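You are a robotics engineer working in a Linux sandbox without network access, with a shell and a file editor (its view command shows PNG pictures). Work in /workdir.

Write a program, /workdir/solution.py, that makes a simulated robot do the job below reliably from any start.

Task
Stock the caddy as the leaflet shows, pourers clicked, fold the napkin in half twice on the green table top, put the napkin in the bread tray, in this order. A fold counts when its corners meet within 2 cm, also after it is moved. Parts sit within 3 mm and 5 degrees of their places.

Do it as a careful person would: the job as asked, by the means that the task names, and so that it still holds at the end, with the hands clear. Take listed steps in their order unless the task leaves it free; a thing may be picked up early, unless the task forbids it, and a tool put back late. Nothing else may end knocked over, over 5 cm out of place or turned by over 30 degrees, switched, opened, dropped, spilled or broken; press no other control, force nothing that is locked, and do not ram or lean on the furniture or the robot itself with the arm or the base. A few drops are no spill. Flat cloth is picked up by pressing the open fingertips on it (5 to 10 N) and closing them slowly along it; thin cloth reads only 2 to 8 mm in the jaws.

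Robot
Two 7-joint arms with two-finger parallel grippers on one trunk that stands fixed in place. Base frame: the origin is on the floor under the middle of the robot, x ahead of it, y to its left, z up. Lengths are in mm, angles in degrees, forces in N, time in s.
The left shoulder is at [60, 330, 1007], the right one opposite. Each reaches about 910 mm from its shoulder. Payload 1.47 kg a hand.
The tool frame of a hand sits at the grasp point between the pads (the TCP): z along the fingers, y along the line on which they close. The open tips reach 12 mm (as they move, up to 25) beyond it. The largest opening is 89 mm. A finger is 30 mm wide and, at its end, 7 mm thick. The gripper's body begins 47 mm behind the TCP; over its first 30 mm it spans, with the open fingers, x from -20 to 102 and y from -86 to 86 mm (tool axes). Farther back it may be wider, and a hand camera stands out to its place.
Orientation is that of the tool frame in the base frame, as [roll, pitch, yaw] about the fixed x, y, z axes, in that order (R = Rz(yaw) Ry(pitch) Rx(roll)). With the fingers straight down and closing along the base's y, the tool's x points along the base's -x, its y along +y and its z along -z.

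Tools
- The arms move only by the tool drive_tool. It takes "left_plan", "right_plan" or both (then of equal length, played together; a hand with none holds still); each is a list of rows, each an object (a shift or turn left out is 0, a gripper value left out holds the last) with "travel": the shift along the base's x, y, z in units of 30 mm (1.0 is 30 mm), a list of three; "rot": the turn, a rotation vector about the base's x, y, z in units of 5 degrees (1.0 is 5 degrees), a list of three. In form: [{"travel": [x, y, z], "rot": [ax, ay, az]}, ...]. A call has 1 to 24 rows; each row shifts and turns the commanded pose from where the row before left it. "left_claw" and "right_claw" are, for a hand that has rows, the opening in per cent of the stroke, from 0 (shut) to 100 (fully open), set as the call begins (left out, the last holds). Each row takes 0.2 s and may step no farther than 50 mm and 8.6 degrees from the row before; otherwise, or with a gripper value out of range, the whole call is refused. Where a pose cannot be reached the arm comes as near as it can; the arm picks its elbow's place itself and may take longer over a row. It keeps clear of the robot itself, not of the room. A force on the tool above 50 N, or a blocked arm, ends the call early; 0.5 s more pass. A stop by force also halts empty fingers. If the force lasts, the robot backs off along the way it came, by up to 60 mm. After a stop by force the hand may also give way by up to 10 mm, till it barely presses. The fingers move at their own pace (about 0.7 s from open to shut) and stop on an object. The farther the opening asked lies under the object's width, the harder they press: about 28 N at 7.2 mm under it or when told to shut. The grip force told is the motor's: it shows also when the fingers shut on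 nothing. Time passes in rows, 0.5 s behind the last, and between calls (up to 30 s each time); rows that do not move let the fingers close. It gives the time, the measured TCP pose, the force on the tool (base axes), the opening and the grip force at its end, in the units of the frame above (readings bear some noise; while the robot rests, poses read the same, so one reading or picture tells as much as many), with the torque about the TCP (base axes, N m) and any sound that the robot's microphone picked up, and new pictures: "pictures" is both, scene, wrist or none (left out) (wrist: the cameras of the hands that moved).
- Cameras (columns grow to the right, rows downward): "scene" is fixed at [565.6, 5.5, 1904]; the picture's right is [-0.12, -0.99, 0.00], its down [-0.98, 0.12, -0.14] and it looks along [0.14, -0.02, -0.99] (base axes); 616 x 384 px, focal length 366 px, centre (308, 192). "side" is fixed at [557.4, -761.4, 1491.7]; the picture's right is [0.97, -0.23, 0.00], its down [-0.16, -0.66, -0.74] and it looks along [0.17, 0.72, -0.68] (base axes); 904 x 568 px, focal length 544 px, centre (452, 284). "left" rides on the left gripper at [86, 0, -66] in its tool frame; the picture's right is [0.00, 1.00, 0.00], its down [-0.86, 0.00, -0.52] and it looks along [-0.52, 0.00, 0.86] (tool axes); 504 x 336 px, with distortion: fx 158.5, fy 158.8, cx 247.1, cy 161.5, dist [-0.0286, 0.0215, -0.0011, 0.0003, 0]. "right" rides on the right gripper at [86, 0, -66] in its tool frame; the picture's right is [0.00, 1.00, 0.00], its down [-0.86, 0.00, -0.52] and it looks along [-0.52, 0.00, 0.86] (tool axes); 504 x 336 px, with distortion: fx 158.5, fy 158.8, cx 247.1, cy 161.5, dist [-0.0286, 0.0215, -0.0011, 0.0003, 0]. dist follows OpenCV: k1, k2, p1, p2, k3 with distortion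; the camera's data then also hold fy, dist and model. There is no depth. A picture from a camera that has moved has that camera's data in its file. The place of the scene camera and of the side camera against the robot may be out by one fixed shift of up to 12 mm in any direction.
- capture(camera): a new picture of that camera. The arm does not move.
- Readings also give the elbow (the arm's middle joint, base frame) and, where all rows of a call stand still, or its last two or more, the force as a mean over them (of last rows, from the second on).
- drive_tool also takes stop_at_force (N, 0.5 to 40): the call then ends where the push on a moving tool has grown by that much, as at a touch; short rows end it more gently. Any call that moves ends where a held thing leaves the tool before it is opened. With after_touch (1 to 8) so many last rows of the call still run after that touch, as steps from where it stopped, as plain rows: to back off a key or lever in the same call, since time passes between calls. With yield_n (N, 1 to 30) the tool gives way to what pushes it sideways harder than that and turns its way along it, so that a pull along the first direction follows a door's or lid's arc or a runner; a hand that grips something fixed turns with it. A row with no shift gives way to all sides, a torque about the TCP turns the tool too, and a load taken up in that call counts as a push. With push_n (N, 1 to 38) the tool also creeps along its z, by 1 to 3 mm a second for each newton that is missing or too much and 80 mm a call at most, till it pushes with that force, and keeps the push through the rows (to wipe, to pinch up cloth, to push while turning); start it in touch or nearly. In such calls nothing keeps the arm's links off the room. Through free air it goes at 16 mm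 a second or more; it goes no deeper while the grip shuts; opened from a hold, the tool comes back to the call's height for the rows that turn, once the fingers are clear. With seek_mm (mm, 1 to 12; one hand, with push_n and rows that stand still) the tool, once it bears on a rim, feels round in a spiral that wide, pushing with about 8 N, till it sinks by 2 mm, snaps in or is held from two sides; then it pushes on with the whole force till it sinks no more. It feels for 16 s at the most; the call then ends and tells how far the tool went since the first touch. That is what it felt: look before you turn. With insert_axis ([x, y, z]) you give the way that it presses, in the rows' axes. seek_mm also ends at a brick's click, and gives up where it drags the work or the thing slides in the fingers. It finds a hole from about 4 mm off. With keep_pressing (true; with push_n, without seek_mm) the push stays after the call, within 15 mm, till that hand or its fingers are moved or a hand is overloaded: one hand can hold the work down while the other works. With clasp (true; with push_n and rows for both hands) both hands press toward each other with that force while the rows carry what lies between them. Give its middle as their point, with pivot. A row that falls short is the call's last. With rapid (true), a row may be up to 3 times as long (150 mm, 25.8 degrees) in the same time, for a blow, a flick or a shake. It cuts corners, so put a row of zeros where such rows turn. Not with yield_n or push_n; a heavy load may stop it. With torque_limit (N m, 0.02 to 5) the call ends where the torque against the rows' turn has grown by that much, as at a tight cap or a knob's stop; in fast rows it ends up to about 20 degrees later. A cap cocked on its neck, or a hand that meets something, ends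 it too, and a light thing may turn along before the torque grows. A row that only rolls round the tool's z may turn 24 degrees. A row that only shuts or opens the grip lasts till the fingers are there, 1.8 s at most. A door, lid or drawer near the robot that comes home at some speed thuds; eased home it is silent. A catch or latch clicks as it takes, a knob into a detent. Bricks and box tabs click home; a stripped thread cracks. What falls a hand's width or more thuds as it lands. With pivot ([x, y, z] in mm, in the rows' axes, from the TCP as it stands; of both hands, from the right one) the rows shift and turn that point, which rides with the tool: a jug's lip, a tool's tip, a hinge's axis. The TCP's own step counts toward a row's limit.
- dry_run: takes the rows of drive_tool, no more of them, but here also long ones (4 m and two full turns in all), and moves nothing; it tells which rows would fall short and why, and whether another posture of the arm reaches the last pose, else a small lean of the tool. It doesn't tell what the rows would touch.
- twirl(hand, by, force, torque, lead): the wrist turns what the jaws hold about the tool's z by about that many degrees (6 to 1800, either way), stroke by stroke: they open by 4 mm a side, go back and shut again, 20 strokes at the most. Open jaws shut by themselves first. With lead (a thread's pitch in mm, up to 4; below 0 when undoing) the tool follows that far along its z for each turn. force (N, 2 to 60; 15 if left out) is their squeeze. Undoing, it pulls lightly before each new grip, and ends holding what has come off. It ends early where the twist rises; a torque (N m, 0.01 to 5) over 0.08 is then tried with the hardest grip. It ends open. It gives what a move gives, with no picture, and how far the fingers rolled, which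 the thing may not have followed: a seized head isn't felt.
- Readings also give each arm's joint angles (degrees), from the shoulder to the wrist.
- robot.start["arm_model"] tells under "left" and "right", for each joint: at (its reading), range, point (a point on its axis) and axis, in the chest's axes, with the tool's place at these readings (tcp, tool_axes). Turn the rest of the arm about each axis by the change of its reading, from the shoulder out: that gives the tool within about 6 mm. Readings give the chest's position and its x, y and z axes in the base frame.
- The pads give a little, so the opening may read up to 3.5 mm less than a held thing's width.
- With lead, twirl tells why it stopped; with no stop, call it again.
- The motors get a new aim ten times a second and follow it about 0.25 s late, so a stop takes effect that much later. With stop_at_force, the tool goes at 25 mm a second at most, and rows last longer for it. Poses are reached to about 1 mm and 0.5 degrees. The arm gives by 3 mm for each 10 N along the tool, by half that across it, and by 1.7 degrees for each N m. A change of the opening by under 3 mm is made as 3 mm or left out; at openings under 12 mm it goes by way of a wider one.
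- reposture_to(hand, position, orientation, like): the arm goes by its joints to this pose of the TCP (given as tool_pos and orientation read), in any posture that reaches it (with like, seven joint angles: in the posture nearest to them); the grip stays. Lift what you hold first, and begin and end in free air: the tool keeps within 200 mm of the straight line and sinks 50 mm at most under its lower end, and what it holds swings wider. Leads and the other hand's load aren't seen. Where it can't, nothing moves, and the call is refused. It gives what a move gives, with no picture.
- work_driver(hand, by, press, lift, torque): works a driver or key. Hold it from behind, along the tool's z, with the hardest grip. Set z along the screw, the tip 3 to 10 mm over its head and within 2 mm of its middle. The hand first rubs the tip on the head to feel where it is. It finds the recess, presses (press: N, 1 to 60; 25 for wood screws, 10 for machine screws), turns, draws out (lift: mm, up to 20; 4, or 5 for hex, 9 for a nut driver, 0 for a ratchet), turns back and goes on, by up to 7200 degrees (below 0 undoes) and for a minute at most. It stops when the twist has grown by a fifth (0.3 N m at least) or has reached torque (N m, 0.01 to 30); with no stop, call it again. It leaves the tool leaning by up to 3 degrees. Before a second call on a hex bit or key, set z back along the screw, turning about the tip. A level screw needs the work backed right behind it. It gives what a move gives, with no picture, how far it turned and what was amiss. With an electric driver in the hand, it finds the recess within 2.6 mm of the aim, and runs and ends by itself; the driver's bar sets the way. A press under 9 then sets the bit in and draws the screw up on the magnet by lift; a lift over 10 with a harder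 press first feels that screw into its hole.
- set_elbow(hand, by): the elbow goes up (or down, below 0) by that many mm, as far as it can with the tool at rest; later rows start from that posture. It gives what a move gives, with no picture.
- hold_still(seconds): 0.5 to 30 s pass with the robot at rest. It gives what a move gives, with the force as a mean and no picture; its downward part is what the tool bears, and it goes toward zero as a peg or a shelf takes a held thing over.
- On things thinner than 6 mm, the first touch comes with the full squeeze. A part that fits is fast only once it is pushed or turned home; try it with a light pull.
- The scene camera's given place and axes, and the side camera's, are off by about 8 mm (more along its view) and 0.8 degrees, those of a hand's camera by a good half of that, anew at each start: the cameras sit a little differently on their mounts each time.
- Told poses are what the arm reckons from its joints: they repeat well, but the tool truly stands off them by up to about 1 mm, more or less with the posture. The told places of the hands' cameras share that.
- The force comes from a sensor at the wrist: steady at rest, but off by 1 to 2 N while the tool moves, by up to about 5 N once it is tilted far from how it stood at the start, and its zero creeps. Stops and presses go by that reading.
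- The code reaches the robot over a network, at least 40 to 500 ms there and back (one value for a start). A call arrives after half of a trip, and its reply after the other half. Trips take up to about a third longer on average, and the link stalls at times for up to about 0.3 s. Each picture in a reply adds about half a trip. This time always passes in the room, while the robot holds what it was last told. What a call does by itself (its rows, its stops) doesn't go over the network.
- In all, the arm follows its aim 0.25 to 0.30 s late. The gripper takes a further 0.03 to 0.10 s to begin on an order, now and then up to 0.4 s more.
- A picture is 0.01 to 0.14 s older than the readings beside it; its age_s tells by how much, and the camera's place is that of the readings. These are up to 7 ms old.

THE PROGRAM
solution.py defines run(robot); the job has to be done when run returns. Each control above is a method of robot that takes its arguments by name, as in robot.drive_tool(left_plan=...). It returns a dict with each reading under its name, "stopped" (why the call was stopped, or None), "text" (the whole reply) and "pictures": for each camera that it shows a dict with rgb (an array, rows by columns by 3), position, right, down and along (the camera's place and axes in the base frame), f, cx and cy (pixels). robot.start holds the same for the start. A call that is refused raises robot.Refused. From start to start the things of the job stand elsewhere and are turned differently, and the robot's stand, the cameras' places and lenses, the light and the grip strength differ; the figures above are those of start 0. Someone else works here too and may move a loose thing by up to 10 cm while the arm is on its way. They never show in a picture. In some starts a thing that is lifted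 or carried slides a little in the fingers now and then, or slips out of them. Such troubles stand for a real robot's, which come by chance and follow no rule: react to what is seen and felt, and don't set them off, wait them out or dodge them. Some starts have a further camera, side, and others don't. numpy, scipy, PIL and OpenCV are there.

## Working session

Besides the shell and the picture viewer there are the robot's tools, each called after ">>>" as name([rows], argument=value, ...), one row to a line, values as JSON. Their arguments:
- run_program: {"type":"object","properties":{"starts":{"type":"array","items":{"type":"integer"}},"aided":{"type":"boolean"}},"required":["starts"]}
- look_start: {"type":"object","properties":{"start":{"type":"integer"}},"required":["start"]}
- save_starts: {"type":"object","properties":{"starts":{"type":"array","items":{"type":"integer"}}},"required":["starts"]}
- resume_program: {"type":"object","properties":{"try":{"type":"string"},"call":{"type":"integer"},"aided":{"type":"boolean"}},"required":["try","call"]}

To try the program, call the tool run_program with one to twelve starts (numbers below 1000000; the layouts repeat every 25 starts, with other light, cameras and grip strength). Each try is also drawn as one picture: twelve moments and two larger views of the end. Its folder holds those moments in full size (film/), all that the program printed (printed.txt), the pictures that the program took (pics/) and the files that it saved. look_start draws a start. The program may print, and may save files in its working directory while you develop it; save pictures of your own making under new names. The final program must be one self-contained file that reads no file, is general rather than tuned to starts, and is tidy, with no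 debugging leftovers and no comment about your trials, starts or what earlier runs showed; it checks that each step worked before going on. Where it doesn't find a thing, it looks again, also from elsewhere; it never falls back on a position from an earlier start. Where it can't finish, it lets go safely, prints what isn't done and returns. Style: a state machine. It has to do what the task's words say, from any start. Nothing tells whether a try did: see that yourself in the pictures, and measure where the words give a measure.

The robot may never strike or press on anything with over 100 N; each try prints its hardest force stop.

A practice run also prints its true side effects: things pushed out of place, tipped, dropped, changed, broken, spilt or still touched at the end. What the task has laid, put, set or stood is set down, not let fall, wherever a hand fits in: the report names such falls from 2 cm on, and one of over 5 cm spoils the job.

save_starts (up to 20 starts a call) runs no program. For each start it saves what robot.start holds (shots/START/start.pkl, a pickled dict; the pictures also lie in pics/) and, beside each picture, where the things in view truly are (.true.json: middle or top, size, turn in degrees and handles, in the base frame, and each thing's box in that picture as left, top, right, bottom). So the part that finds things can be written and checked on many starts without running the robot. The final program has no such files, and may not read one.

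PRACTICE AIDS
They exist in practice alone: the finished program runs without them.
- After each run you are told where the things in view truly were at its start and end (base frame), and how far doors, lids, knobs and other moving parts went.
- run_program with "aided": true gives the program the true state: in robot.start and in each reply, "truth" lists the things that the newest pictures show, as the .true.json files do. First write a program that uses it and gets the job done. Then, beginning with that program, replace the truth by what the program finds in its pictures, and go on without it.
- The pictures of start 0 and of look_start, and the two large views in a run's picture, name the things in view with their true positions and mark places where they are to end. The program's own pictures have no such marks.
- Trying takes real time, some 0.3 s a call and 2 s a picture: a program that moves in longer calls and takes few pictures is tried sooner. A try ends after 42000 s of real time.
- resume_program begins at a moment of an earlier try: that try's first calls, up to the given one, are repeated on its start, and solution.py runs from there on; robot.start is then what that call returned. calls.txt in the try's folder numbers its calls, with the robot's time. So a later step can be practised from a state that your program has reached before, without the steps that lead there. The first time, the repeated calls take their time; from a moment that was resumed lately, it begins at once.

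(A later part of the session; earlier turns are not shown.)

```bash
cd /workdir; cat src/d_arms.py src/e_plan.py src/e_right.py
```

```text
# ---------------------------------------------------------------- the arms

STROKE = 89.0
PAD_WIDTH, PAD_LENGTH = 30.0, 37.0
CAMERA_IN_TOOL = vec(86, 0, -66)
LEVEL_TILT = 31.0          # the tilt at which a hand camera looks straight down
SHOULDERS = {"left": vec(60, 330, 1007), "right": vec(60, -330, 1007)}
WRIST_BACK, WRIST_OFFSET, ARM_LENGTH = 300.0, 76.0, 625.0
EASY_POSTURE = [0, -5, 0, 105, 0, 75, 0]
GIVE = 1.0                 # how far the aim lies beyond the tool, in mm for each N that it pushes with
SPLAY = 0.13               # the share of that by which the tool creeps outwards under a downward push


def facing(heading, tilt):
    """Fingers down, their tips and the camera swung towards the heading."""
    return spin("z", heading) @ spin("y", -tilt) @ np.diag([1.0, -1.0, -1.0])


def tip_reach(gap):
    """How far the fingertips stand beyond the TCP; they swing on 55 mm links."""
    return math.sqrt(55.0 ** 2 - (gap / 2 - 9) ** 2) - 30.3


def camera_at(place, heading=0.0, tilt=LEVEL_TILT):
    R = facing(heading, tilt)
    return Pose(place - R @ CAMERA_IN_TOOL, R)


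def rest_pose(hand):
    return Pose(vec(480, SHOULDERS[hand][1], 1080), facing(0, 0))


def hand_boxes(gap):
    """The hand as boxes in the tool frame: their middles and half sizes."""
    tip, face = tip_reach(gap), gap / 2
    boxes = [(-22, 22, -45, 45, -75, -47), (-38, 38, -52, 52, -210, -75), (-58, -36, -20, 20, -138, -88),
             (70, 108, -15, 15, -98, -58), (35, 85, -8, 8, -140, -80)]
    for inner, outer, back, front in ((face, face + 7, tip - 12, tip), (face, face + 11, tip - 38, tip - 12),
                                      (face, face + 19, tip - 47, tip - 38), (face, face + 33, tip - 61, tip - 47),
                                      (20, max(face + 41, 55), -100, tip - 61)):
        boxes += [(-15, 15, inner, outer, back, front), (-15, 15, -outer, -inner, back, front)]
    boxes = np.array(boxes, float).reshape(-1, 3, 2)
    return boxes.mean(2), np.ptp(boxes, axis=2) / 2


class Arms:
    """Moves the hands along straight legs, always from their measured poses."""

    def __init__(self, robot):
        self.robot = robot
        self.reply = robot.start
        self.mounts = {hand: np.zeros(6) for hand in SHOULDERS}
        self.clicked = False

    def pose(self, hand):
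        return Pose(self.reply[hand + "_tool_pos"], spin("xyz", self.reply[hand + "_orientation"]))

    def gap(self, hand):
        return self.reply[hand + "_finger_gap"]

    def force(self, hand):
        return np.array(self.reply[hand + "_ft_force"], float)

    def rows(self, ways, step, turn):
        rows = {hand: [] for hand in ways}
        here = {hand: self.pose(hand) for hand in ways}
        for poses in zip(*ways.values()):
            legs = {hand: (to.p - here[hand].p, turn_between(here[hand].R, to.R))
                    for hand, to in zip(ways, poses)}
            count = max(1, *(math.ceil(max(np.linalg.norm(shift) / step, np.linalg.norm(rot) / turn))
                             for shift, rot in legs.values()))
            for hand, (shift, rot) in legs.items():
                rows[hand] += [{"travel": (shift / count / 30).tolist(), "rot": (rot / count / 5).tolist()}] * count
            here = dict(zip(ways, poses))
        return rows

    def drive(self, rows, gap=None, **options):
        claws = {} if gap is None else {hand + "_claw": float(np.clip(100 * gap / STROKE, 0, 100)) for hand in rows}
        for first in range(0, len(next(iter(rows.values()))), 24):
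            plans = {hand + "_plan": plan[first:first + 24] for hand, plan in rows.items()}
            self.reply = self.robot.drive_tool(**plans, **claws, **options)
            self.clicked |= any(sound in str(self.reply.get("heard")) for sound in ("snap", "click"))
            if self.reply["stopped"]:
                break
        return self.reply["stopped"]

    def move_both(self, ways, step=45.0, turn=8.0, **options):
        """Gives the reason for which the move was stopped, or None."""
        return self.drive(self.rows(ways, step, turn), **options)

    def move(self, hand, *poses, **options):
        return self.move_both({hand: poses}, **options)

    def shift(self, hand, by, **options):
        return self.move(hand, self.pose(hand).shifted(by), **options)

    def stay(self, *hands, rows=1, **options):
        return self.drive({hand: [{"travel": [0, 0, 0]}] * rows for hand in hands}, **options)

    def reached(self, hand, pose, within=4.0):
        return np.linalg.norm(pose.p - self.pose(hand).p) < within

    def settle(self, hand, pose):
        """Takes up what the last move left over."""
        for _ in range(2):
            if self.reached(hand, pose, 0.3) and np.linalg.norm(turn_between(self.pose(hand).R, pose.R)) < 0.3:
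                break
            self.move(hand, pose)

    def downwards(self, hand):
        """The way to push so that the tool presses straight down."""
        return unit(-UP - SPLAY * towards(bearing(self.pose(hand).p - SHOULDERS[hand])))

    def ease(self, hand, rise=0.0):
        """Takes the push off what the tool bears on, and rises by that much."""
        self.shift(hand, rise * UP - max(0.0, self.force(hand)[2] - 1) * GIVE * self.downwards(hand), step=10)

    def can_reach(self, hand, *poses):
        reply = self.robot.dry_run(**{hand + "_plan": self.rows({hand: poses}, 2000, 360)[hand]})
        return "fall short" not in reply["text"]

    def look(self, hand, *poses, **options):
        """A picture from the last of the poses, taken at rest."""
        rows = self.rows({hand: poses}, 45.0, 8.0)[hand]
        if self.drive({hand: rows + [{"travel": [0, 0, 0]}]}, **options):
            self.stay(hand)
        picture = self.robot.capture(camera=hand)["pictures"][hand]
        return View(picture, self.mounts[hand], self.pose(hand), self.gap(hand))

    def wound_up(self, hand):
        """Whether the arm has drifted from its easy posture, so that its joints may run to their ends."""
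        angles = self.reply[hand + "_joint angles"]
        return (np.abs(angles[::2]) > (35, 35, 120, 120)).any() or angles[1] < -30 or angles[5] < -10

    def reposture(self, hand, pose=None, like=EASY_POSTURE):
        """Goes by the joints. Where that way is refused, the elbow first comes half way round, higher up."""
        def go(to, angles):
            try:
                self.reply = self.robot.reposture_to(
                    hand=hand, position=to.p.tolist(), like=list(angles),
                    orientation=Rotation.from_matrix(to.R).as_euler("xyz", degrees=True).tolist())
            except self.robot.Refused:
                return False
            return True

        pose = pose or rest_pose(hand)
        for tries in range(4):
            if go(pose, like):
                return
            now = np.array(self.reply[hand + "_joint angles"], float)
            halfway = (now + (np.array(like) - now) * vec([0.5] * 6, 0)).tolist()
            if not go(self.pose(hand).shifted(30 * UP), halfway) or tries > 1:
                self.move(hand, self.pose(hand).blend(rest_pose(hand), 0.5))
        raise Trouble(f"could not bring the {hand} arm into posture")


# ---------------------------------------------------------------- planning a grasp

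AMPLE = 9.0                # more room than this is worth nothing
TILTS = (25, 32, 40, 48)
OPENING = 12.0             # the jaws' opening over a part's width, to take it
RELEASE = 7.0              # and to let it go


def grasp_frame(shape, heading, tilt):
    """The tool's pose against the foot of an upright part whose axis runs through the pads' middle."""
    R = facing(heading, tilt)
    middle = shape.grip_low + PAD_WIDTH / 2 * abs(R[2, 0]) + PAD_LENGTH / 2 * abs(R[2, 2])
    return Pose(middle * UP - R[:, 2] * (tip_reach(shape.width) - PAD_LENGTH / 2), R)


def hand_room(poses, gap, points):
    """The least distance between the hand at any of the poses and the points."""
    middles, halves = hand_boxes(gap)
    local = np.vstack([pose.local(points) for pose in poses])
    local = local[(np.abs(local - vec(25, 0, -90)) < vec(110, 110, 140)).all(1)].astype(np.float32)
    least = 20.0
    for middle, half in zip(middles, halves):
        if len(local):
            outside = np.abs(local - middle) - half
            distance = np.linalg.norm(np.maximum(outside, 0), axis=1) + np.minimum(outside.max(1), 0)
            least = min(least, distance.min())
    return least


def load_room(feet, shape, points):
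    """The least distance between an upright part with its foot at any of those places and the points."""
    offsets = points[None] - np.array(feet)[:, None]
    beside = np.linalg.norm(offsets[..., :2], axis=2) - shape.radius
    return float(np.maximum(beside, -offsets[..., 2]).min(initial=20.0))


def strain(hand, pose):
    """How far the pose stretches the arm; at 1 it is nearly straight."""
    x, y, z = pose.local(SHOULDERS[hand])
    return math.hypot(math.hypot(x, y) - WRIST_OFFSET, z + WRIST_BACK) / ARM_LENGTH


def along(poses, spacing):
    """Poses at about that spacing along straight legs."""
    dense = [poses[0]]
    for a, b in zip(poses, poses[1:]):
        length = max(np.linalg.norm(b.p - a.p), 2 * np.linalg.norm(turn_between(a.R, b.R)))
        dense += [a.blend(b, s) for s in np.linspace(0, 1, 2 + int(length / spacing))[1:]]
    return dense


@dataclass
class Plan:
    room: float
    worth: float
    tilt: float
    pick_heading: float
    place_heading: float
    way_out: list          # shifts from the seat, along which the hand comes and goes


def pick_options(hand, part, tilt, others):
    """For each heading from which the part can be taken: its worth, the room left and the heading."""
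    shape = part.shape
    outward = bearing(part.pose.p - SHOULDERS[hand])
    headings = [part.pose.yaw] if shape.plate else outward + np.arange(-90, 91, 10)
    for heading in headings:
        pose = grasp_frame(shape, heading, tilt).shifted(part.pose.p)
        if strain(hand, pose) < 1:
            room = hand_room([pose.shifted(z * UP) for z in (0, 10, 25, 50, 80)], shape.width + OPENING, others)
            yield min(room, AMPLE) - abs(wrap(heading - outward)) / 45, room, heading


def place_options(hand, shape, seat, depth, tilt, others):
    """The same for setting a part on its seat, with the way that the hand takes."""
    turns = [0] if shape.plate else np.arange(-45, 46, 9)
    for turn, back in itertools.product(turns, (0, 45)):
        heading = seat.yaw + turn
        pose = grasp_frame(shape, heading, tilt).shifted(seat.p)
        clear = (depth + 10) * UP
        way = [clear, clear + 55 * UP - back * towards(heading), clear + 110 * UP - back * towards(heading)]
        if strain(hand, pose) < 1:
            poses = along([pose] + [pose.shifted(shift) for shift in way], 12)
            room = min(hand_room(poses, shape.width + RELEASE, others),
                       load_room([seat.p + p.p - pose.p for p in poses if p.p[2] >= pose.p[2] + clear[2]],
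                                 shape, others))
            yield min(room, AMPLE) - abs(turn) / 45 - back / 90, room, heading, way


def plan_transfer(hand, part, seat, depth, others):
    """The ways to bring the part to its seat, each with its own tilt, the roomiest first."""
    plans = []
    for tilt in TILTS:
        pick = max(pick_options(hand, part, tilt, others), key=lambda o: o[0], default=None)
        place = max(place_options(hand, part.shape, seat, depth, tilt, others), key=lambda o: o[0], default=None)
        if pick and place:
            worth = min(pick[0], place[0]) + 0.3 * max(pick[0], place[0]) - abs(tilt - 35) / 15
            plans.append(Plan(min(pick[1], place[1]), worth, tilt, pick[2], place[2], place[3]))
    return sorted(plans, key=lambda plan: -plan.worth)


def carry_height(start, end, shape, held, others):
    """The lowest height of the TCP at which hand and part pass safely over everything between two poses."""
    for z in np.arange(max(start.p[2] + 15, end.p[2]), start.p[2] + 300, 12):
        poses = along([start.at_height(z), end.at_height(z)], 15)
        if min(hand_room(poses[1:-1] or poses, shape.width, others),
               load_room([(pose @ held).p for pose in poses], shape, others)) > AMPLE:
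            break
    return z


# ---------------------------------------------------------------- planning how to right a fallen part

STANDING_TILT = 62.0       # the hand's tilt as it stands a part up; flatter, its body would touch the table
TURN_LEFT = 15.0           # a part as tall as it is wide is let go with that lean, and settles by itself


def with_tips_at(place, R, gap):
    return Pose(place - R[:, 2] * tip_reach(gap), R)


def lying_grip(part, table, heading, tilt):
    """The tool's pose across a lying part, with the fingertips just off the table."""
    R, middle = facing(heading, tilt), part.pose.apply((part.shape.grip_low + PAD_WIDTH / 2) * UP)
    return with_tips_at(vec(middle[:2], table + 2 + PAD_WIDTH / 2 * abs(R[2, 0])), R, part.shape.width)


def lying_tilt(part, lean):
    """The hand's tilt on the part at that lean, with the grip in which it is stood up."""
    return STANDING_TILT - lean + TURN_LEFT * 2 * part.shape.pieces[0][0][0] / part.shape.height


def righting_grips(part, table):
    """The grips on a fallen part, each with the tilt at which the hand sets it down again.

    What stands on its head is laid on its side. What lies is stood up, or else laid where that can be done.
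    """
    if part.pose.lean > 135:
        for heading in range(-90, 91, 15):
            tips = vec(part.pose.p[:2], table + 18) + (part.shape.radius - 11) * towards(heading)
            yield with_tips_at(tips, facing(heading, STANDING_TILT), part.shape.width), lying_tilt(part, 90)
    else:
        axis = bearing(part.pose.R[:, 2])
        yield lying_grip(part, table, axis, lying_tilt(part, part.pose.lean)), STANDING_TILT
        for tilt, heading in itertools.product((0, 15, -15, 30, -30), (axis, axis + 180)):
            yield lying_grip(part, table, heading, tilt), tilt


def grip_room(hand, pose, gap, others):
    """The room for the hand on its way down to that pose; none if it is out of reach."""
    return hand_room([pose.shifted(z * UP) for z in (0, 15, 40, 80)], gap, others) * (strain(hand, pose) < 0.98)


def set_downs(hand, part, held, tilt, spots, others):
    """The tool's poses that set the part down at one of the spots, so that it can be taken again."""
    gap = part.shape.width + OPENING
    for spot, turn in itertools.product(spots, (0, 40, -40, 80, -80, 120, -120)):
        R = facing(bearing(spot - SHOULDERS[hand]) + turn, tilt)
        corners = np.vstack(Part(part.kind, Pose(np.zeros(3), R) @ held).hulls())
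        tool = Pose(spot - vec(corners[:, :2].mean(0), corners[:, 2].min()), R)
        laid = Part(part.kind, tool @ held)
        again = tool if laid.pose.lean < 45 else next(righting_grips(laid, spot[2]))[0]
        if min(grip_room(hand, pose, gap, others) for pose in (tool, again)) > AMPLE / 2:
            yield tool


def swing_height(start, end, part, held, others, table):
    """The lowest height of the TCP at which the hand can turn the part over between two poses."""
    tree, skin = cKDTree(others), held.apply(part.shape.skin())
    for z in np.arange(max(start.p[2], end.p[2]) + 15, table + 330, 15):
        poses = along([start.at_height(z), end.at_height(z)], 15)
        load = np.vstack([pose.apply(skin) for pose in poses])
        if min(hand_room(poses, part.shape.width, others), tree.query(load)[0].min(), load[:, 2].min() - table) > AMPLE:
            break
    return z


def plan_righting(hand, part, spots, others):
    """Ways to move a fallen part on towards standing, the best first: the tool's poses from grip to release."""
    table = spots[0][2]
    for grip, tilt in righting_grips(part, table):
        if grip_room(hand, grip, part.shape.width + OPENING, others) > 1:
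            held = grip.inverse() @ part.pose
            for end in itertools.islice(set_downs(hand, part, held, tilt, spots, others), 4):
                z = swing_height(grip, end, part, held, others, table)
                yield [grip, grip.at_height(z), end.at_height(z), end]
```

```bash
cd /workdir; cat src/f_caddy.py; cat dev/_t.py; cat dev/hook.py; cat dev/build.sh; cat src/i_run.py
```

```text
# ---------------------------------------------------------------- the caddy's states

TABLE_GUESS = 740.0        # only starts the calibration, which measures the table's height
OVERVIEW = vec(680, -250, 1150)
SURVEY_SPOTS = (((690, -420), (540, -380), (540, -130), (690, -90)),
                ((760, -500), (560, -520), (600, -250), (560, 20), (760, 0)))
LOOK_HEIGHT = 320.0        # of the camera over the table; the hand then clears the stocked caddy
LIFT_OFF = 24.0


class Stocking:
    """The states that stock the caddy with the right hand. Each returns the next one."""

    hand = "right"

    def __init__(self, arms):
        self.arms = arms
        self.steps = list(LEAFLET)
        self.parts = []
        self.tries = Counter()
        self.trail = []
        self.caddy = self.part = self.plan = self.held = self.first_look = None

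    @property
    def step(self):
        return self.steps[0]

    @property
    def table(self):
        return self.caddy.p[2] - CADDY_SIZE[2]

    def attempt(self, what, most):
        """Counts a try at something within the present step."""
        self.tries[what, len(self.steps)] += 1
        if self.tries[what, len(self.steps)] > most:
            raise Trouble(f"could not {what}")

    def others(self):
        return [part for part in self.parts if part is not self.part]

    def obstacles(self):
        return np.vstack([part.skin() for part in self.others()] + [caddy_skin(self.caddy)])

    def seat(self):
        """Where the present step's part is to stand."""
        mouth = self.caddy.apply(vec(WELLS[self.step.well][:2], 0))
        for part in self.parts:
            if part.seated and part.kind == self.step.onto:
                mouth = vec((mouth[:2] + part.top[:2]) / 2, part.top[2])
        return standing(mouth - self.step.depth * UP, self.caddy.yaw)

    def look_from(self, spot, height=LOOK_HEIGHT, gap=STROKE):
        """Rises clear of everything and looks straight down on the spot."""
        here, there = self.arms.pose(self.hand), camera_at(vec(spot[:2], self.table + height))
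        if here.p[2] < there.p[2] - 30:
            self.arms.move(self.hand, here.at_height(there.p[2]))
        return self.arms.look(self.hand, there, gap=gap)

    def unwind(self):
        if self.arms.wound_up(self.hand):
            self.arms.move(self.hand, self.arms.pose(self.hand).at_height(rest_pose(self.hand).p[2]))
            self.arms.reposture(self.hand)

    def follow_caddy(self, view, parts):
        """Keeps the caddy's pose, and that of the parts in it, up to date."""
        caddy = track_caddy(view, self.caddy, parts) or self.caddy
        for part in self.parts:
            if part.seated:
                part.pose = caddy @ self.caddy.inverse() @ part.pose
        self.caddy = caddy

    def unmoved(self, view):
        """False if the view shows bare table where a loose part should be. Two surveys settle such a doubt."""
        for part in self.parts:
            if (not part.seated and self.tries["doubt", part.kind] < 2
                    and (likeness(view, part, self.parts, "green") or 0) > 0.8):
                print(f"The {part.kind} is not where it was.")
                self.tries["doubt", part.kind] += 1
                return False
        return True

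    def undone(self):
        return [f"the {step.kind} ({step.well})" for step in self.steps]

    def let_go(self):
        if self.first_look and self.part and abs(self.arms.gap(self.hand) - self.part.shape.width) < 4:
            self.put_back()

    def begin(self):
        for hand in SHOULDERS:
            self.arms.reposture(hand)
        return self.calibrate_right

    def calibrate_right(self):
        arms = self.arms
        self.attempt("find the caddy", 3)
        aside = (self.tries.total() - 1) * vec(-40, 110, 0)
        views = [arms.look(self.hand, camera_at(OVERVIEW + aside), gap=STROKE)]
        caddy = find_caddy(views[0], TABLE_GUESS + CADDY_SIZE[2], z_known=False)
        if caddy is None:
            return self.calibrate_right
        for offset, heading, tilt in (((-10, 0), 0, 31), ((-40, 55), 50, 31), ((-95, 0), 0, 56), ((-40, -65), -50, 31)):
            views.append(arms.look(self.hand, camera_at(caddy.p + vec(offset, 265), heading, tilt)))
        mount, self.caddy, share = calibrate(views, caddy, (20, 20, 20, 5))
        if share < 0.7:
            return self.calibrate_right
        arms.mounts[self.hand] = mount
        return self.calibrate_left

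    def calibrate_left(self):
        arms = self.arms
        self.attempt("calibrate the left camera", 2)
        arms.move(self.hand, rest_pose(self.hand).shifted(vec(0, -90, 0)))
        views = [arms.look("left", camera_at(self.caddy.p + vec(offset, 275), heading, tilt), gap=STROKE)
                 for offset, heading, tilt in (((-70, 175), 0, 35), ((-90, 145), -40, 40), ((-110, 95), -80, 35))]
        arms.move("left", rest_pose("left"))
        mount, _, share = calibrate(views, self.caddy, (0.3, 0.3, 0.01, 0.05))
        if share < 0.6:
            return self.calibrate_left
        arms.mounts["left"] = mount
        return self.find_parts

    def missing(self, parts):
        """Whether fewer loose parts of this step's kind are among them than are still needed."""
        kind = self.step.kind
        return sum(part.kind == kind and not part.seated for part in parts) < sum(step.kind == kind for step in self.steps)

    def find_parts(self):
        """Finds all loose parts anew; what is missing is sought again from other places."""
        self.attempt(f"find the {self.step.kind}", 5)
        seated = [part for part in self.parts if part.seated]
        wanted = [step.kind for step in self.steps]
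        for spots in SURVEY_SPOTS:
            self.unwind()
            views = [self.look_from(OVERVIEW, OVERVIEW[2] - self.table)]
            self.follow_caddy(views[0], seated)
            views += [self.look_from(spot, LOOK_HEIGHT + 25) for spot in spots]
            loose = survey(views, self.caddy, wanted, seated)
            if self.part and self.missing(loose) and not self.part.shape.plate:
                loose += filter(None, [find_on_caddy(views, self.caddy, self.step.kind, seated + loose)])
            if len(loose) == len(wanted):
                break
        self.parts = seated + [part for part in loose if np.linalg.norm(part.pose.p - self.seat().p) > 5]
        return self.check if self.part and self.missing(self.parts) else self.choose

    def choose(self):
        """Picks the part for this step, makes sure that all is as known, and plans the transfer."""
        choices = [part for part in self.parts if part.kind == self.step.kind and not part.seated]
        if not choices:
            return self.find_parts
        self.arms.clicked = False
        self.attempt(f"bring the {self.step.kind} to its place", 6)
        self.unwind()
        view = self.look_from(choices[0].pose.p, gap=choices[0].shape.width + OPENING)
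        self.follow_caddy(view, self.parts)
        if not self.unmoved(view):
            return self.find_parts
        ways = []
        for self.part in choices:
            ways += [(plan, self.part) for plan in
                     plan_transfer(self.hand, self.part, self.seat(), self.step.depth, self.obstacles())]
        for self.plan, self.part in sorted(ways, key=lambda way: -way[0].worth):
            pick = grasp_frame(self.part.shape, self.plan.pick_heading, self.plan.tilt).shifted(self.part.pose.p)
            place = grasp_frame(self.part.shape, self.plan.place_heading, self.plan.tilt).shifted(self.seat().p)
            if self.plan.room > 1 and self.arms.can_reach(self.hand, pick, place.shifted(self.plan.way_out[-1]), place):
                return self.take
        self.attempt(f"find room to take the {self.step.kind}", 2)
        return self.find_parts

    def take(self):
        arms, part, shape = self.arms, self.part, self.part.shape

        def grasp():
            heading = part.pose.yaw if shape.plate else self.plan.pick_heading
            return grasp_frame(shape, heading, self.plan.tilt).shifted(part.pose.p), heading

        hover = grasp()[0].shifted(max(shape.height - shape.grip_low + 10, 35) * UP)
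        view = arms.look(self.hand, hover.at_height(arms.pose(self.hand).p[2]), hover)
        pose, share = fit_part([view], part, self.parts)
        if share < 0.45 or np.linalg.norm(pose.p - part.pose.p) > 5 or not self.unmoved(view):
            return self.find_parts
        part.pose = pose
        target, heading = grasp()
        stopped = arms.move(self.hand, target.at_height(hover.p[2]), target.shifted(5 * UP), step=20)
        if not stopped and arms.move(self.hand, target, step=5, stop_at_force=5):
            arms.shift(self.hand, 0.7 * UP)
        if arms.reached(self.hand, target):
            arms.stay(self.hand, gap=0)
        if abs(arms.gap(self.hand) - shape.width + 1) > 3:
            arms.stay(self.hand, gap=shape.width + OPENING)
            return self.find_parts
        self.first_look = arms.look(self.hand)
        self.held = self.first_look.tool.inverse() @ standing(part.pose.p, heading)
        self.held.p[1] = 0.0
        self.trail = []
        return self.lift

    def slid(self, view):
        """Whether the part no longer shows in the jaws as it did. Each step heeds that twice at the most."""
        self.part.pose = view.tool @ self.held
        if self.tries["slid", len(self.steps)] > 1 or grip_likeness(self.first_look, view, self.part.shape, self.held) > 0.4:
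            return False
        print(f"The {self.step.kind} has slid in the jaws.")
        self.tries["slid", len(self.steps)] += 1
        return True

    def lift(self):
        self.arms.shift(self.hand, LIFT_OFF * UP, step=8)
        view = self.arms.look(self.hand)
        return self.put_back if not self.holding() or self.slid(view) else self.carry

    def put_back(self):
        """Sets the part down where it stood, for a new grip; it may hang lower in the jaws than it did."""
        arms, taken = self.arms, self.first_look.tool
        if self.holding() and self.trail:
            way = [arms.pose(self.hand), *self.trail[::-1], taken.shifted(5 * UP)]
            arms.move(self.hand, *[pose.shifted(30 * UP) for pose in way], step=25)
        if not self.holding():
            return self.lost
        arms.move(self.hand, taken.shifted(-6 * UP), step=4, stop_at_force=3)
        arms.stay(self.hand, gap=self.part.shape.width + OPENING)
        self.part.pose = taken @ self.held
        return self.choose

    def holding(self):
        return self.arms.gap(self.hand) > self.part.shape.width - 4

    def seated_tool(self):
        """The tool's pose at which the held part stands on its seat."""
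        seat = self.seat()
        return standing(seat.p, seat.yaw if self.part.shape.plate else self.plan.place_heading) @ self.held.inverse()

    def carry(self):
        arms = self.arms
        start, end = arms.pose(self.hand), self.seated_tool().shifted(self.plan.way_out[1])
        z = carry_height(start, end, self.part.shape, self.held, self.obstacles())
        self.trail = [start.at_height(z), end.at_height(z), end]
        arms.move(self.hand, *self.trail, step=25)
        return self.aim if self.holding() and arms.reached(self.hand, end, 6) else self.put_back

    def aim(self):
        """Looks at the caddy and at the part in the jaws, and brings the part just over its seat."""
        arms = self.arms
        view = arms.look(self.hand, self.seated_tool().shifted(self.plan.way_out[1]))
        self.part.pose = view.tool @ self.held
        # A pourer's black cap shows too little between the fingers, so it goes by feel alone.
        if not self.holding() or (not self.step.clicks and self.slid(view)):
            return self.put_back
        self.follow_caddy(view, self.parts)
        above = self.seated_tool().shifted(self.plan.way_out[0])
        if arms.move(self.hand, above, step=5, stop_at_force=5):
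            return self.put_back
        arms.settle(self.hand, above)
        return self.insert if self.holding() and arms.reached(self.hand, above) else self.put_back

    def insert(self):
        """Lowers the part by feel. Where it bears on a rim, the hand feels round for the opening."""
        arms, goal, depth = self.arms, self.seated_tool(), self.step.depth

        def short():
            return arms.pose(self.hand).p[2] - goal.p[2]

        for force in (6, 13):
            if short() > 1.5 and not arms.clicked:
                arms.shift(self.hand, -(short() + 8 + force * GIVE) * UP, step=4, stop_at_force=force)
        if short() > depth - 4 and self.holding():
            arms.stay(self.hand, push_n=10, seek_mm=5, insert_axis=[0, 0, -1])
        arms.ease(self.hand)
        if not self.holding():
            return self.lost
        if short() > depth - 4:
            self.tries["rim", len(self.steps)] += 1
            arms.move(self.hand, arms.pose(self.hand).shifted(self.plan.way_out[0]), step=10)
            return self.aim if self.tries["rim", len(self.steps)] % 2 else self.put_back
        arms.stay(self.hand, gap=self.part.shape.width + RELEASE)
        self.part.pose = self.seat()
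        self.held = arms.pose(self.hand).inverse() @ standing(self.part.pose.p, (arms.pose(self.hand) @ self.held).yaw)
        return self.click if self.step.clicks and not arms.clicked else self.withdraw

    def click(self):
        """Presses the pourer home with the fingertips on its cap, on both sides of the spout."""
        arms = self.arms
        self.attempt("click the pourer", 4)
        R = facing(self.plan.place_heading, self.plan.tilt)
        cap = self.part.pose.p + (self.part.shape.pieces[0][-1][1] + 2) * UP
        on_cap = Pose(cap - R @ vec(-PAD_WIDTH / 2, 0, tip_reach(13)), R)
        arms.move(self.hand, arms.pose(self.hand).at_height(on_cap.p[2] + 6), on_cap.shifted(6 * UP), step=15)
        if not arms.reached(self.hand, on_cap.shifted(6 * UP)):
            return self.withdraw
        arms.stay(self.hand, gap=13)
        arms.move(self.hand, on_cap.shifted(-10 * UP), step=3, stop_at_force=4)
        for force in (18, 28, 38):
            if not arms.clicked:
                arms.stay(self.hand, rows=3, push_n=force, insert_axis=arms.downwards(self.hand).tolist())
        if not arms.clicked:
            arms.shift(self.hand, 6 * GIVE * arms.downwards(self.hand), step=2)
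        arms.ease(self.hand, rise=6)
        arms.stay(self.hand, gap=self.part.shape.width + RELEASE)
        return self.withdraw

    def withdraw(self):
        here, base = self.arms.pose(self.hand), self.seated_tool()
        way = [Pose(vec(here.p[:2], base.p[2]) + shift, here.R) for shift in self.plan.way_out]
        self.arms.move(self.hand, *[pose for pose in way if pose.p[2] > here.p[2]], step=25)
        return self.check

    def check(self):
        """Looks from above and from the front whether the part stands in its place."""
        part, seat = self.part, self.seat()
        height = max(LOOK_HEIGHT - 20, seat.p[2] + part.shape.height - self.table + 190)
        views = [self.look_from(seat.p - back * towards(seat.yaw), height) for back in (0, 110)]
        part.pose = seat
        self.follow_caddy(views[0], self.parts)
        part.pose = self.seat()
        pose, share = fit_part(views, part, self.parts)
        raised = fit_part(views, Part(part.kind, part.pose.shifted(12 * UP)), self.others())[1]
        colour = max(likeness(view, part, self.parts) or 0 for view in views)
        if share < max(0.45, raised - 0.15) or colour < 0.3 or np.linalg.norm(pose.p - part.pose.p) > 5:
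            print(f"The {part.kind} is not in its place.")
            return self.find_parts
        part.pose = standing((pose.p + part.pose.p) / 2, seat.yaw)
        if self.step.clicks and not self.arms.clicked:
            part.pose = pose
            above = grasp_frame(part.shape, self.plan.place_heading, self.plan.tilt).shifted(part.pose.p)
            self.arms.move(self.hand, *[above.shifted(shift) for shift in self.plan.way_out[:0:-1]],
                           above.shifted(30 * UP), gap=part.shape.width + RELEASE)
            return self.click
        self.parts = self.others() + [part]
        part.seated, self.part = True, None
        self.steps.pop(0)
        return self.choose if self.steps else None

    def lost(self):
        print(f"The {self.step.kind} has left the jaws.")
        self.arms.stay(self.hand, gap=self.part.shape.width + OPENING)
        return self.find_parts


import random
def transfer(st, way, part):
    arms,h=st.arms,st.hand; w=part.shape.width
    arms.move(h, way[0].at_height(max(arms.pose(h).p[2],way[1].p[2])), way[0].shifted(60*UP), gap=w+OPENING)
    _S['state']='hover '+part.kind; arms.look(h)
    arms.move(h, way[0].shifted(6*UP), step=20)
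    if arms.move(h, way[0], step=5, stop_at_force=4): arms.ease(h, rise=3)
    arms.stay(h,gap=0); log('GRIP',part.kind,arms.gap(h),arms.pose(h).p-way[0].p)
    arms.move(h, way[1], way[2], way[3].shifted(12*UP), step=20, turn=6)
    s=arms.move(h, way[3].shifted(-5*UP), step=4, stop_at_force=3); arms.ease(h)
    log('PUT',arms.gap(h),bool(s),arms.pose(h).p-way[3].p)
    arms.stay(h,gap=w+OPENING)
    arms.move(h,arms.pose(h).at_height(way[2].p[2]+60),step=20)
def pick_way(st, ways):
    for n,way in enumerate(ways):
        if st.arms.can_reach(st.hand, way[0].at_height(st.arms.pose(st.hand).p[2]), *way): return way
        if n>12: break
def truth_of(st,part):
    T=st.arms.robot.capture(camera='right')['truth']; mid=part.pose.apply(part.shape.height/2*UP)
    c=[t for t in T if t['name']==part.kind and 'centre' in t]; _S['shots'].pop()
    return (min(c,key=lambda t:np.linalg.norm(t['centre']-mid)) if c else None), mid
def run(robot):
    arms=Arms(robot); st=Stocking(arms); state=st.begin
    while state!=st.choose and state.__name__!='choose': state=state()
    rnd=random.Random(int(robot.start['left_tool_pos'][0]*10)); D=[]
    def sv(tag):
        st.unwind(); _S['state']=tag; i=len(_S['shots'])
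        return i,[st.look_from(OVERVIEW, OVERVIEW[2]-st.table)]+[st.look_from(s,LOOK_HEIGHT+25) for s in SURVEY_SPOTS[0]]
    i,views=sv('survey')
    for part in sorted(st.parts,key=lambda p:-p.pose.p[0]):
        st.part=part; spots=bare_spots(views,st.table,st.parts,SHOULDERS['right']); others=st.obstacles(); sh=part.shape
        def ways():
            for heading in (0,-30,30,-60,60):
                tips=vec(part.pose.p[:2],st.table+sh.grip_low+15)+((6 if sh.plate else sh.width/2)-11)*towards(heading)*(sh.width>20)*(not sh.plate)
                g=with_tips_at(tips,facing(part.pose.yaw if sh.plate else heading,STANDING_TILT),sh.width)
                if grip_room('right',g,sh.width+OPENING,others)>1:
                    held=g.inverse()@part.pose
                    for k in range(6):
                        spot=rnd.choice(spots); R=facing(rnd.uniform(-170,170),-24)
                        c=np.vstack(Part(part.kind,Pose(np.zeros(3),R)@held).hulls()); e=Pose(spot-vec(c[:,:2].mean(0),c[:,2].min()),R)
                        e=e.at_height(max(e.p[2],st.table+31))
                        if grip_room('right',e,sh.width+OPENING,others)>4:
                            z=swing_height(g,e,part,held,others,st.table); yield [g,g.at_height(z),e.at_height(z),e]
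        way=pick_way(st,ways()) if spots else None
        if not way: log('NOWAY tip',part.kind,len(spots)); continue
        transfer(st,way,part); part.pose=way[3]@way[0].inverse()@part.pose
        for n in range(3):
            i,views=sv('survey '+part.kind); _S['state']='close '+part.kind
            st.look_from(part.pose.apply(sh.height/2*UP),LOOK_HEIGHT-40)
            t,mid=truth_of(st,part); log('TRUE',part.kind,t and (t['centre'],t['tilt'],t['yaw'],t['foot_top_z']),'belief',mid,bearing(part.pose.R[:,2]),part.pose.lean)
            if not t: break
            lean=t['tilt'] if t['tilt']<45 else max(t['tilt'],180-t['tilt'])
            R=spin('z',bearing(part.pose.R[:,2]))@spin('y',lean) if lean>45 else spin('z',wrap(t['yaw']+90,180))
            part.pose=Pose(vec(t['centre'])-R[:,2]*sh.height/2+(st.table-740)*UP,R)
            D.append((i,part.kind,[(p.kind,p.pose.p,p.pose.R) for p in st.parts],st.parts.index(part),arms.mounts['right'],st.caddy.p,st.caddy.yaw))
            if lean<45: break
            spots=bare_spots(views,st.table,st.parts,SHOULDERS['right'])
            way=pick_way(st,plan_righting('right',part,spots,others)) if spots else None
            if not way: log('NOWAY up',part.kind); break
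            transfer(st,way,part); part.pose=way[3]@way[0].inverse()@part.pose
        pickle.dump(D,open('set.pkl','wb'))


# ======== dev hook
import builtins,pickle,traceback,functools,time
_log=open('log.txt','w'); _S={'t':0,'shots':[],'state':'','last':None,'truth':[]}
def log(*a): builtins.print(*[np.round(x,2) if isinstance(x,(np.ndarray,float,np.floating)) else x for x in a],file=_log,flush=True)
def print(*a): log('PRINT',*a); builtins.print(f"{_S['t']:.0f}s",*a)
class Spy:
    def __init__(s,r): s.r=r; s.start=r.start; s.Refused=r.Refused; s.n=0; _S['last']=r.start
    def __getattr__(s,name):
        def call(**k):
            s.n+=1
            try: r=getattr(s.r,name)(**k)
            except s.r.Refused as e: log('  #%d'%s.n,name,'REFUSED',e); raise
            if name=='capture':
                _S['shots'].append((f"{len(_S['shots'])} {_S['state']}",k['camera'],r,{a:b for a,b in _S['last'].items() if a not in('pictures','truth')})); _S['truth']=r.get('truth') or []
                log('  #%d'%s.n,'shot',len(_S['shots'])-1,k['camera'],*[('NAP',np.array(t['own_corners'],int).tolist(),t['lies_open'],t['top_z']) for t in _S['truth'] if t['name']=='napkin' and 'Fold' in _S['state']])
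            elif name=='dry_run':
                if 'short' in r['text']: log('  #%d'%s.n,r['text'][:200])
            else:
                _S['last']=r; _S['t']=r['t']
                for h in ('left','right'):
                    if h+'_plan' in k or k.get('hand')==h:
                        log('  #%d'%s.n,r['t'],h[0],len(k.get(h+'_plan',[])),{a:b for a,b in k.items() if a in('stop_at_force','push_n','seek_mm')} or '',r[h+'_tool_pos'],'F',r[h+'_ft_force'],'gap',r[h+'_finger_gap'],(r['stopped'] or '')[:110],r.get('heard',''),*((np.round(r[h+'_joint angles']).astype(int).tolist(),r[h+'_finger_force']) if 'Fold' in _S['state'] else ()),*[l[:150] for l in r['text'].split('\n') if 'short' in l])
            return r
        return call
def _wrap(name,show):
    f=globals()[name]
    def g(*a,**k):
        r=f(*a,**k)
        try: show(r,*a,**k)
        except Exception: log(traceback.format_exc())
        return r
    globals()[name]=g
def _true(kind,p):
    c=[t for t in _S['truth'] if t['name']==kind and 'centre' in t]
    return min(c,key=lambda t:np.linalg.norm(np.array(t['centre'])-p)) if c else None
def _fp(r,views,part,*a,**k):
    if len(views)<=2:
        mid=r[0].apply(part.shape.height/2*UP); t=_true(part.kind,mid)
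        log('    fit',part.kind,r[0].p,'moved',r[0].p-part.pose.p,'yaw',r[0].yaw,'share',r[1],*(('err',mid-t['centre'],'tilt',t['tilt'],'yaw',t['yaw']+90) if t else ()))
_wrap('fit_part',_fp)
_wrap('survey',lambda r,*a:log('    survey',*[(p.kind,np.round(p.pose.p[:2]).tolist(),(lambda t:t and round(float(np.linalg.norm(p.pose.p[:2]-t['centre'][:2])),1))(_true(p.kind,p.pose.p))) for p in r]))
_wrap('calibrate',lambda r,*a:log('    calibrate',r[0],r[1].p,r[1].yaw,r[2]))
_wrap('fit_caddy',lambda r,*a:log('    caddy',r[0].p,r[0].yaw,r[1],r[2]))
_wrap('grip_likeness',lambda r,*a:log('    grip',r))
_wrap('find_on_caddy',lambda r,*a:log('    on caddy',r and r.pose.p))
_wrap('find_table_edge',lambda r,*a:log('    edge',r and r.p,r and r.yaw))
_wrap('find_tray',lambda r,*a:log('    tray',r and r.p,r and r.yaw,[(t['top'],t['yaw']) for t in _S['truth'] if t['name']=='bread tray' and 'top' in t]))
_wrap('find_cloth',lambda r,*a:log('    cloth',*((r.pose.p,r.pose.yaw,r.size,np.round(r.pose.apply(r.corners)[:,:2]).tolist()) if r else ())))
_wrap('follow_cloth',lambda r,v,e,c:log('    follow',*((r.p,r.yaw,'miss',r.p-c.pose.p,r.yaw-c.pose.yaw,np.round(r.apply(c.corners)[:,:2]).tolist()) if r else ())))
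_wrap('find_corner',lambda r,v,g,c,reach:reach>12 and log('    corner',c,r))
def _states(cls):
    for n,f in list(vars(cls).items()):
        if callable(f) and f.__code__.co_argcount==1 and n not in('step','table','others','obstacles','seat','holding','seated_tool','grips','goal','reach_each','look_at_tray','unwind','undone','let_go','ends','flap_frame','bunched'):
            def mk(f,n):
                @functools.wraps(f)
                def g(s):
                    old=_S['state']; _S['state']=f'{cls.__name__}.{n}'
                    log(_S['state'],s.step.kind if getattr(s,'steps',None) else '',*((s.plan,) if n=='take' and cls is Stocking else ()))
                    r=f(s)
                    if cls is Folding and n in('take','raise_flap','lay_flap','carry','turn'): s.arms.robot.capture(camera='side' if 'side' in s.arms.robot.start['pictures'] else 'scene')
                    if cls is Folding and n=='take': log('    holds',*s.holds.values())
                    if n in('aim','lift') and cls is Stocking:
                        mid=s.part.pose.apply(s.part.shape.height/2*UP); t=_true(s.part.kind,mid)
                        if t: log('    INHAND',n,s.part.kind,'true-belief',t['centre']-mid,'tilt',t['tilt'],'lean',s.part.pose.lean)
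                    return r
                return g
            setattr(cls,n,mk(f,n))
for _c in ('Stocking','Folding'):
    if _c in globals(): _states(globals()[_c])
_stay=Arms.stay
def _stay2(s,*h,**k):
    if 'Fold' in _S['state'] and k.get('gap') in(16,20): s.robot.capture(camera='left')
    return _stay(s,*h,**k)
Arms.stay=_stay2
_run=run
def run(robot):
    try: _run(Spy(robot))
    except Exception: log(traceback.format_exc()); builtins.print('CRASH',traceback.format_exc()[-400:])
    pickle.dump(_S['shots'],open('explore.pkl','wb'))
#!/bin/bash
cd /workdir; cat src/[a-z]_*.py "$@" > solution.py; python3 -m pyflakes solution.py 2>/dev/null; python3 -c "import ast;ast.parse(open('solution.py').read())"; wc -l solution.py
# ---------------------------------------------------------------- the job

def park(arms):
    """Takes both hands straight up, clear of everything."""
    for hand in SHOULDERS:
        here = arms.pose(hand)
        if here.p[2] < rest_pose(hand).p[2] - 120:
            arms.move(hand, here.at_height(rest_pose(hand).p[2] - 60))


def run(robot):
    arms = Arms(robot)
    stocking = Stocking(arms)
    jobs = [stocking, Folding(arms, stocking)]
    try:
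        while jobs:
            state = jobs[0].begin
            while state:
                state = state()
            jobs.pop(0)
        print("The caddy is stocked, and the napkin lies folded in the bread tray.")
    except (Trouble, robot.Refused) as trouble:
        print(f"Stopped: {trouble}. Not done:", ", ".join(item for job in jobs for item in job.undone()))
        jobs[0].let_go()
    park(arms)
```

```bash
cd /workdir; dev/build.sh dev/_t.py dev/hook.py
```

```text
1927 solution.py
```

>>> run_program(starts=[0,2,5,8], aided=true)

```text
start 0: the program ran to its end; ended at 546 s after 407 calls; force stops 0; side effects: none; picture: runs/025_start0/film.png
truly, at the start (base frame, mm): oil bottle middle [706.0, -123.0, 790.0], turned -102.0 degrees; number stand middle [679.0, -226.0, 800.0], turned -114.0 degrees; vinegar bottle middle [758.0, -397.0, 790.0], turned -83.0 degrees; salt shaker middle [623.0, -99.0, 772.0], turned -64.0 degrees; toothpick pot middle [645.0, -377.0, 767.0], turned -102.0 degrees; pepper shaker middle [618.0, -257.0, 772.0], turned -88.0 degrees; toothpick cover middle [543.0, -253.0, 756.0], turned -99.0 degrees; table number middle [658.0, -436.0, 769.0], turned -109.0 degrees; pourer middle [626.0, -168.0, 760.0], turned -90.0 degrees; pourer middle [554.0, -150.0, 760.0], turned -65.0 degrees; napkin middle [735.0, 99.0, 740.0], its own corners [[561.0, 279.0, 741.0], [559.0, -65.0, 741.0], [900.0, -73.0, 741.0], [903.0, 270.0, 741.0]], 100% lying open; green table top top [925.0, 100.0, 740.0], turned -90.0 degrees; bread tray top [760.0, 420.0, 746.0], turned -80.0 degrees
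truly, at the end (base frame, mm): oil bottle middle [706.0, -123.0, 790.0], turned -102.0 degrees; number stand middle [641.0, -539.0, 800.0], turned -143.0 degrees; vinegar bottle middle [758.0, -397.0, 790.0], turned -83.0 degrees; salt shaker middle [590.0, -479.0, 772.0], turned -72.0 degrees; toothpick pot middle [657.0, -347.0, 768.0], turned -77.0 degrees; pepper shaker middle [663.0, -248.0, 772.0], turned -112.0 degrees; toothpick cover middle [566.0, -562.0, 756.0], turned -6.0 degrees; table number middle [658.0, -436.0, 769.0], turned -109.0 degrees; pourer middle [626.0, -168.0, 760.0], turned -90.0 degrees; pourer middle [575.0, -122.0, 760.0], turned -37.0 degrees; napkin middle [735.0, 99.0, 740.0], its own corners [[561.0, 279.0, 741.0], [559.0, -65.0, 741.0], [900.0, -73.0, 741.0], [903.0, 270.0, 741.0]], 100% lying open; green table top top [925.0, 100.0, 740.0], turned -90.0 degrees; bread tray top [760.0, 420.0, 746.0], turned -80.0 degrees; bread tray middle [760.0, 420.0, 757.0], turned -80.0 degrees; pocket timer middle [561.0, -972.0, 750.0], turned -90.0 degrees

start 2: the program ran to its end; ended at 837 s after 576 calls; force stops 0; side effects: none; picture: runs/025_start2/film.png
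truly, at the start (base frame, mm): oil bottle middle [684.0, -150.0, 790.0], turned -110.0 degrees; number stand middle [689.0, -235.0, 800.0], turned -101.0 degrees; vinegar bottle middle [701.0, -313.0, 790.0], turned -85.0 degrees; salt shaker middle [605.0, -158.0, 772.0], turned -121.0 degrees; toothpick pot middle [629.0, -294.0, 767.0], turned -70.0 degrees; pepper shaker middle [616.0, -231.0, 772.0], turned -91.0 degrees; toothpick cover middle [547.0, -262.0, 756.0], turned -81.0 degrees; table number middle [580.0, -384.0, 769.0], turned -102.0 degrees; pourer middle [551.0, -112.0, 760.0], turned -89.0 degrees; pourer middle [530.0, -165.0, 760.0], turned -88.0 degrees; napkin middle [735.0, 99.0, 740.0], its own corners [[561.0, 279.0, 741.0], [559.0, -65.0, 741.0], [900.0, -73.0, 741.0], [903.0, 270.0, 741.0]], 100% lying open; green table top top [925.0, 100.0, 740.0], turned -90.0 degrees; bread tray top [758.0, 450.0, 746.0], turned -61.0 degrees; cruet caddy middle [810.0, -225.0, 751.0], turned -90.0 degrees
truly, at the end (base frame, mm): oil bottle middle [684.0, -150.0, 790.0], turned -110.0 degrees; number stand middle [647.0, -521.0, 800.0], turned -119.0 degrees; vinegar bottle middle [670.0, -425.0, 790.0], turned -83.0 degrees; salt shaker middle [601.0, -156.0, 772.0], turned 28.0 degrees; toothpick pot middle [569.0, -542.0, 768.0], turned -106.0 degrees; pepper shaker middle [620.0, -229.0, 772.0], turned -93.0 degrees; toothpick cover middle [636.0, -106.0, 756.0], turned -135.0 degrees; table number middle [595.0, -461.0, 769.0], turned -104.0 degrees; pourer middle [616.0, -355.0, 760.0], turned -81.0 degrees; pourer middle [762.0, -516.0, 752.0], turned 171.0 degrees; napkin middle [735.0, 99.0, 740.0], its own corners [[561.0, 279.0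, 741.0], [559.0, -65.0, 741.0], [900.0, -73.0, 741.0], [903.0, 270.0, 741.0]], 100% lying open; green table top top [925.0, 100.0, 740.0], turned -90.0 degrees; bread tray top [758.0, 450.0, 746.0], turned -61.0 degrees; cruet caddy middle [810.0, -225.0, 751.0], turned -90.0 degrees; bread tray middle [758.0, 450.0, 757.0], turned -61.0 degrees

start 5: the program ran to its end; ended at 694 s after 436 calls; force stops 0; side effects: none; picture: runs/025_start5/film.png
truly, at the start (base frame, mm): oil bottle middle [689.0, -120.0, 790.0], turned -99.0 degrees; number stand middle [696.0, -189.0, 800.0], turned -60.0 degrees; vinegar bottle middle [741.0, -389.0, 790.0], turned -87.0 degrees; salt shaker middle [604.0, -99.0, 772.0], turned -99.0 degrees; toothpick pot middle [635.0, -391.0, 767.0], turned -84.0 degrees; pepper shaker middle [622.0, -223.0, 772.0], turned -94.0 degrees; toothpick cover middle [611.0, -289.0, 756.0], turned -111.0 degrees; table number middle [562.0, -402.0, 769.0], turned -117.0 degrees; pourer middle [547.0, -144.0, 760.0], turned -106.0 degrees; pourer middle [602.0, -173.0, 760.0], turned -99.0 degrees; napkin middle [735.0, 99.0, 740.0], its own corners [[561.0, 279.0, 741.0], [559.0, -65.0, 741.0], [900.0, -73.0, 741.0], [903.0, 270.0, 741.0]], 100% lying open; green table top top [925.0, 100.0, 740.0], turned -90.0 degrees; bread tray top [751.0, 496.0, 746.0], turned -60.0 degrees
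truly, at the end (base frame, mm): oil bottle middle [689.0, -120.0, 790.0], turned -99.0 degrees; number stand middle [680.0, -330.0, 800.0], turned -57.0 degrees; vinegar bottle middle [658.0, -462.0, 790.0], turned -5.0 degrees; salt shaker middle [595.0, -109.0, 772.0], turned -80.0 degrees; toothpick pot middle [635.0, -391.0, 767.0], turned -84.0 degrees; pepper shaker middle [668.0, -221.0, 772.0], turned -101.0 degrees; toothpick cover middle [577.0, -520.0, 756.0], turned 129.0 degrees; table number middle [612.0, -288.0, 769.0], turned -86.0 degrees; pourer middle [638.0, -551.0, 760.0], turned -19.0 degrees; pourer middle [602.0, -173.0, 760.0], turned -99.0 degrees; napkin middle [735.0, 99.0, 740.0], its own corners [[561.0, 279.0, 741.0], [559.0, -65.0, 741.0], [900.0, -73.0, 741.0], [903.0, 270.0, 741.0]], 100% lying open; green table top top [925.0, 100.0, 740.0], turned -90.0 degrees; bread tray top [751.0, 496.0, 746.0], turned -60.0 degrees; cruet caddy middle [810.0, -225.0, 751.0], turned -90.0 degrees

start 8: the program ran to its end; ended at 724 s after 500 calls; force stops 0; side effects: none; picture: runs/025_start8/film.png
truly, at the start (base frame, mm): oil bottle middle [701.0, -128.0, 790.0], turned -67.0 degrees; number stand middle [706.0, -209.0, 800.0], turned -123.0 degrees; vinegar bottle middle [694.0, -297.0, 790.0], turned -63.0 degrees; salt shaker middle [610.0, -98.0, 772.0], turned -101.0 degrees; toothpick pot middle [705.0, -415.0, 767.0], turned -119.0 degrees; pepper shaker middle [635.0, -216.0, 772.0], turned -80.0 degrees; toothpick cover middle [558.0, -262.0, 756.0], turned -69.0 degrees; table number middle [596.0, -332.0, 769.0], turned -78.0 degrees; pourer middle [627.0, -158.0, 760.0], turned -99.0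 degrees; pourer middle [575.0, -158.0, 760.0], turned -92.0 degrees; napkin middle [735.0, 99.0, 740.0], its own corners [[561.0, 279.0, 741.0], [559.0, -65.0, 741.0], [900.0, -73.0, 741.0], [903.0, 270.0, 741.0]], 100% lying open; green table top top [925.0, 100.0, 740.0], turned -90.0 degrees; bread tray top [702.0, 464.0, 746.0], turned -59.0 degrees; cruet caddy middle [810.0, -225.0, 751.0], turned -90.0 degrees; bread tray middle [702.0, 464.0, 757.0], turned -59.0 degrees
truly, at the end (base frame, mm): oil bottle middle [701.0, -128.0, 790.0], turned -67.0 degrees; number stand middle [623.0, -413.0, 800.0], turned -132.0 degrees; vinegar bottle middle [694.0, -297.0, 790.0], turned -63.0 degrees; salt shaker middle [630.0, -229.0, 772.0], turned -122.0 degrees; toothpick pot middle [657.0, -488.0, 768.0], turned -107.0 degrees; pepper shaker middle [573.0, -526.0, 772.0], turned -99.0 degrees; toothpick cover middle [723.0, -402.0, 758.0], turned -16.0 degrees; table number middle [619.0, -337.0, 769.0], turned -92.0 degrees; pourer middle [627.0, -158.0, 760.0], turned -99.0 degrees; pourer middle [574.0, -115.0, 760.0], turned -81.0 degrees; napkin middle [734.0, 98.0, 740.0], its own corners [[560.0, 278.0, 741.0], [558.0, -66.0, 741.0], [900.0, -74.0, 741.0], [901.0, 269.0, 741.0]], 100% lying open; green table top top [925.0, 100.0, 740.0], turned -90.0 degrees; bread tray top [702.0, 464.0, 746.0], turned -59.0 degrees; cruet caddy middle [810.0, -225.0, 751.0], turned -90.0 degrees; leaflet middle [1064.0, -154.0, 873.0], turned -89.0 degrees; bread tray middle [702.0, 464.0, 757.0], turned -59.0 degrees
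```

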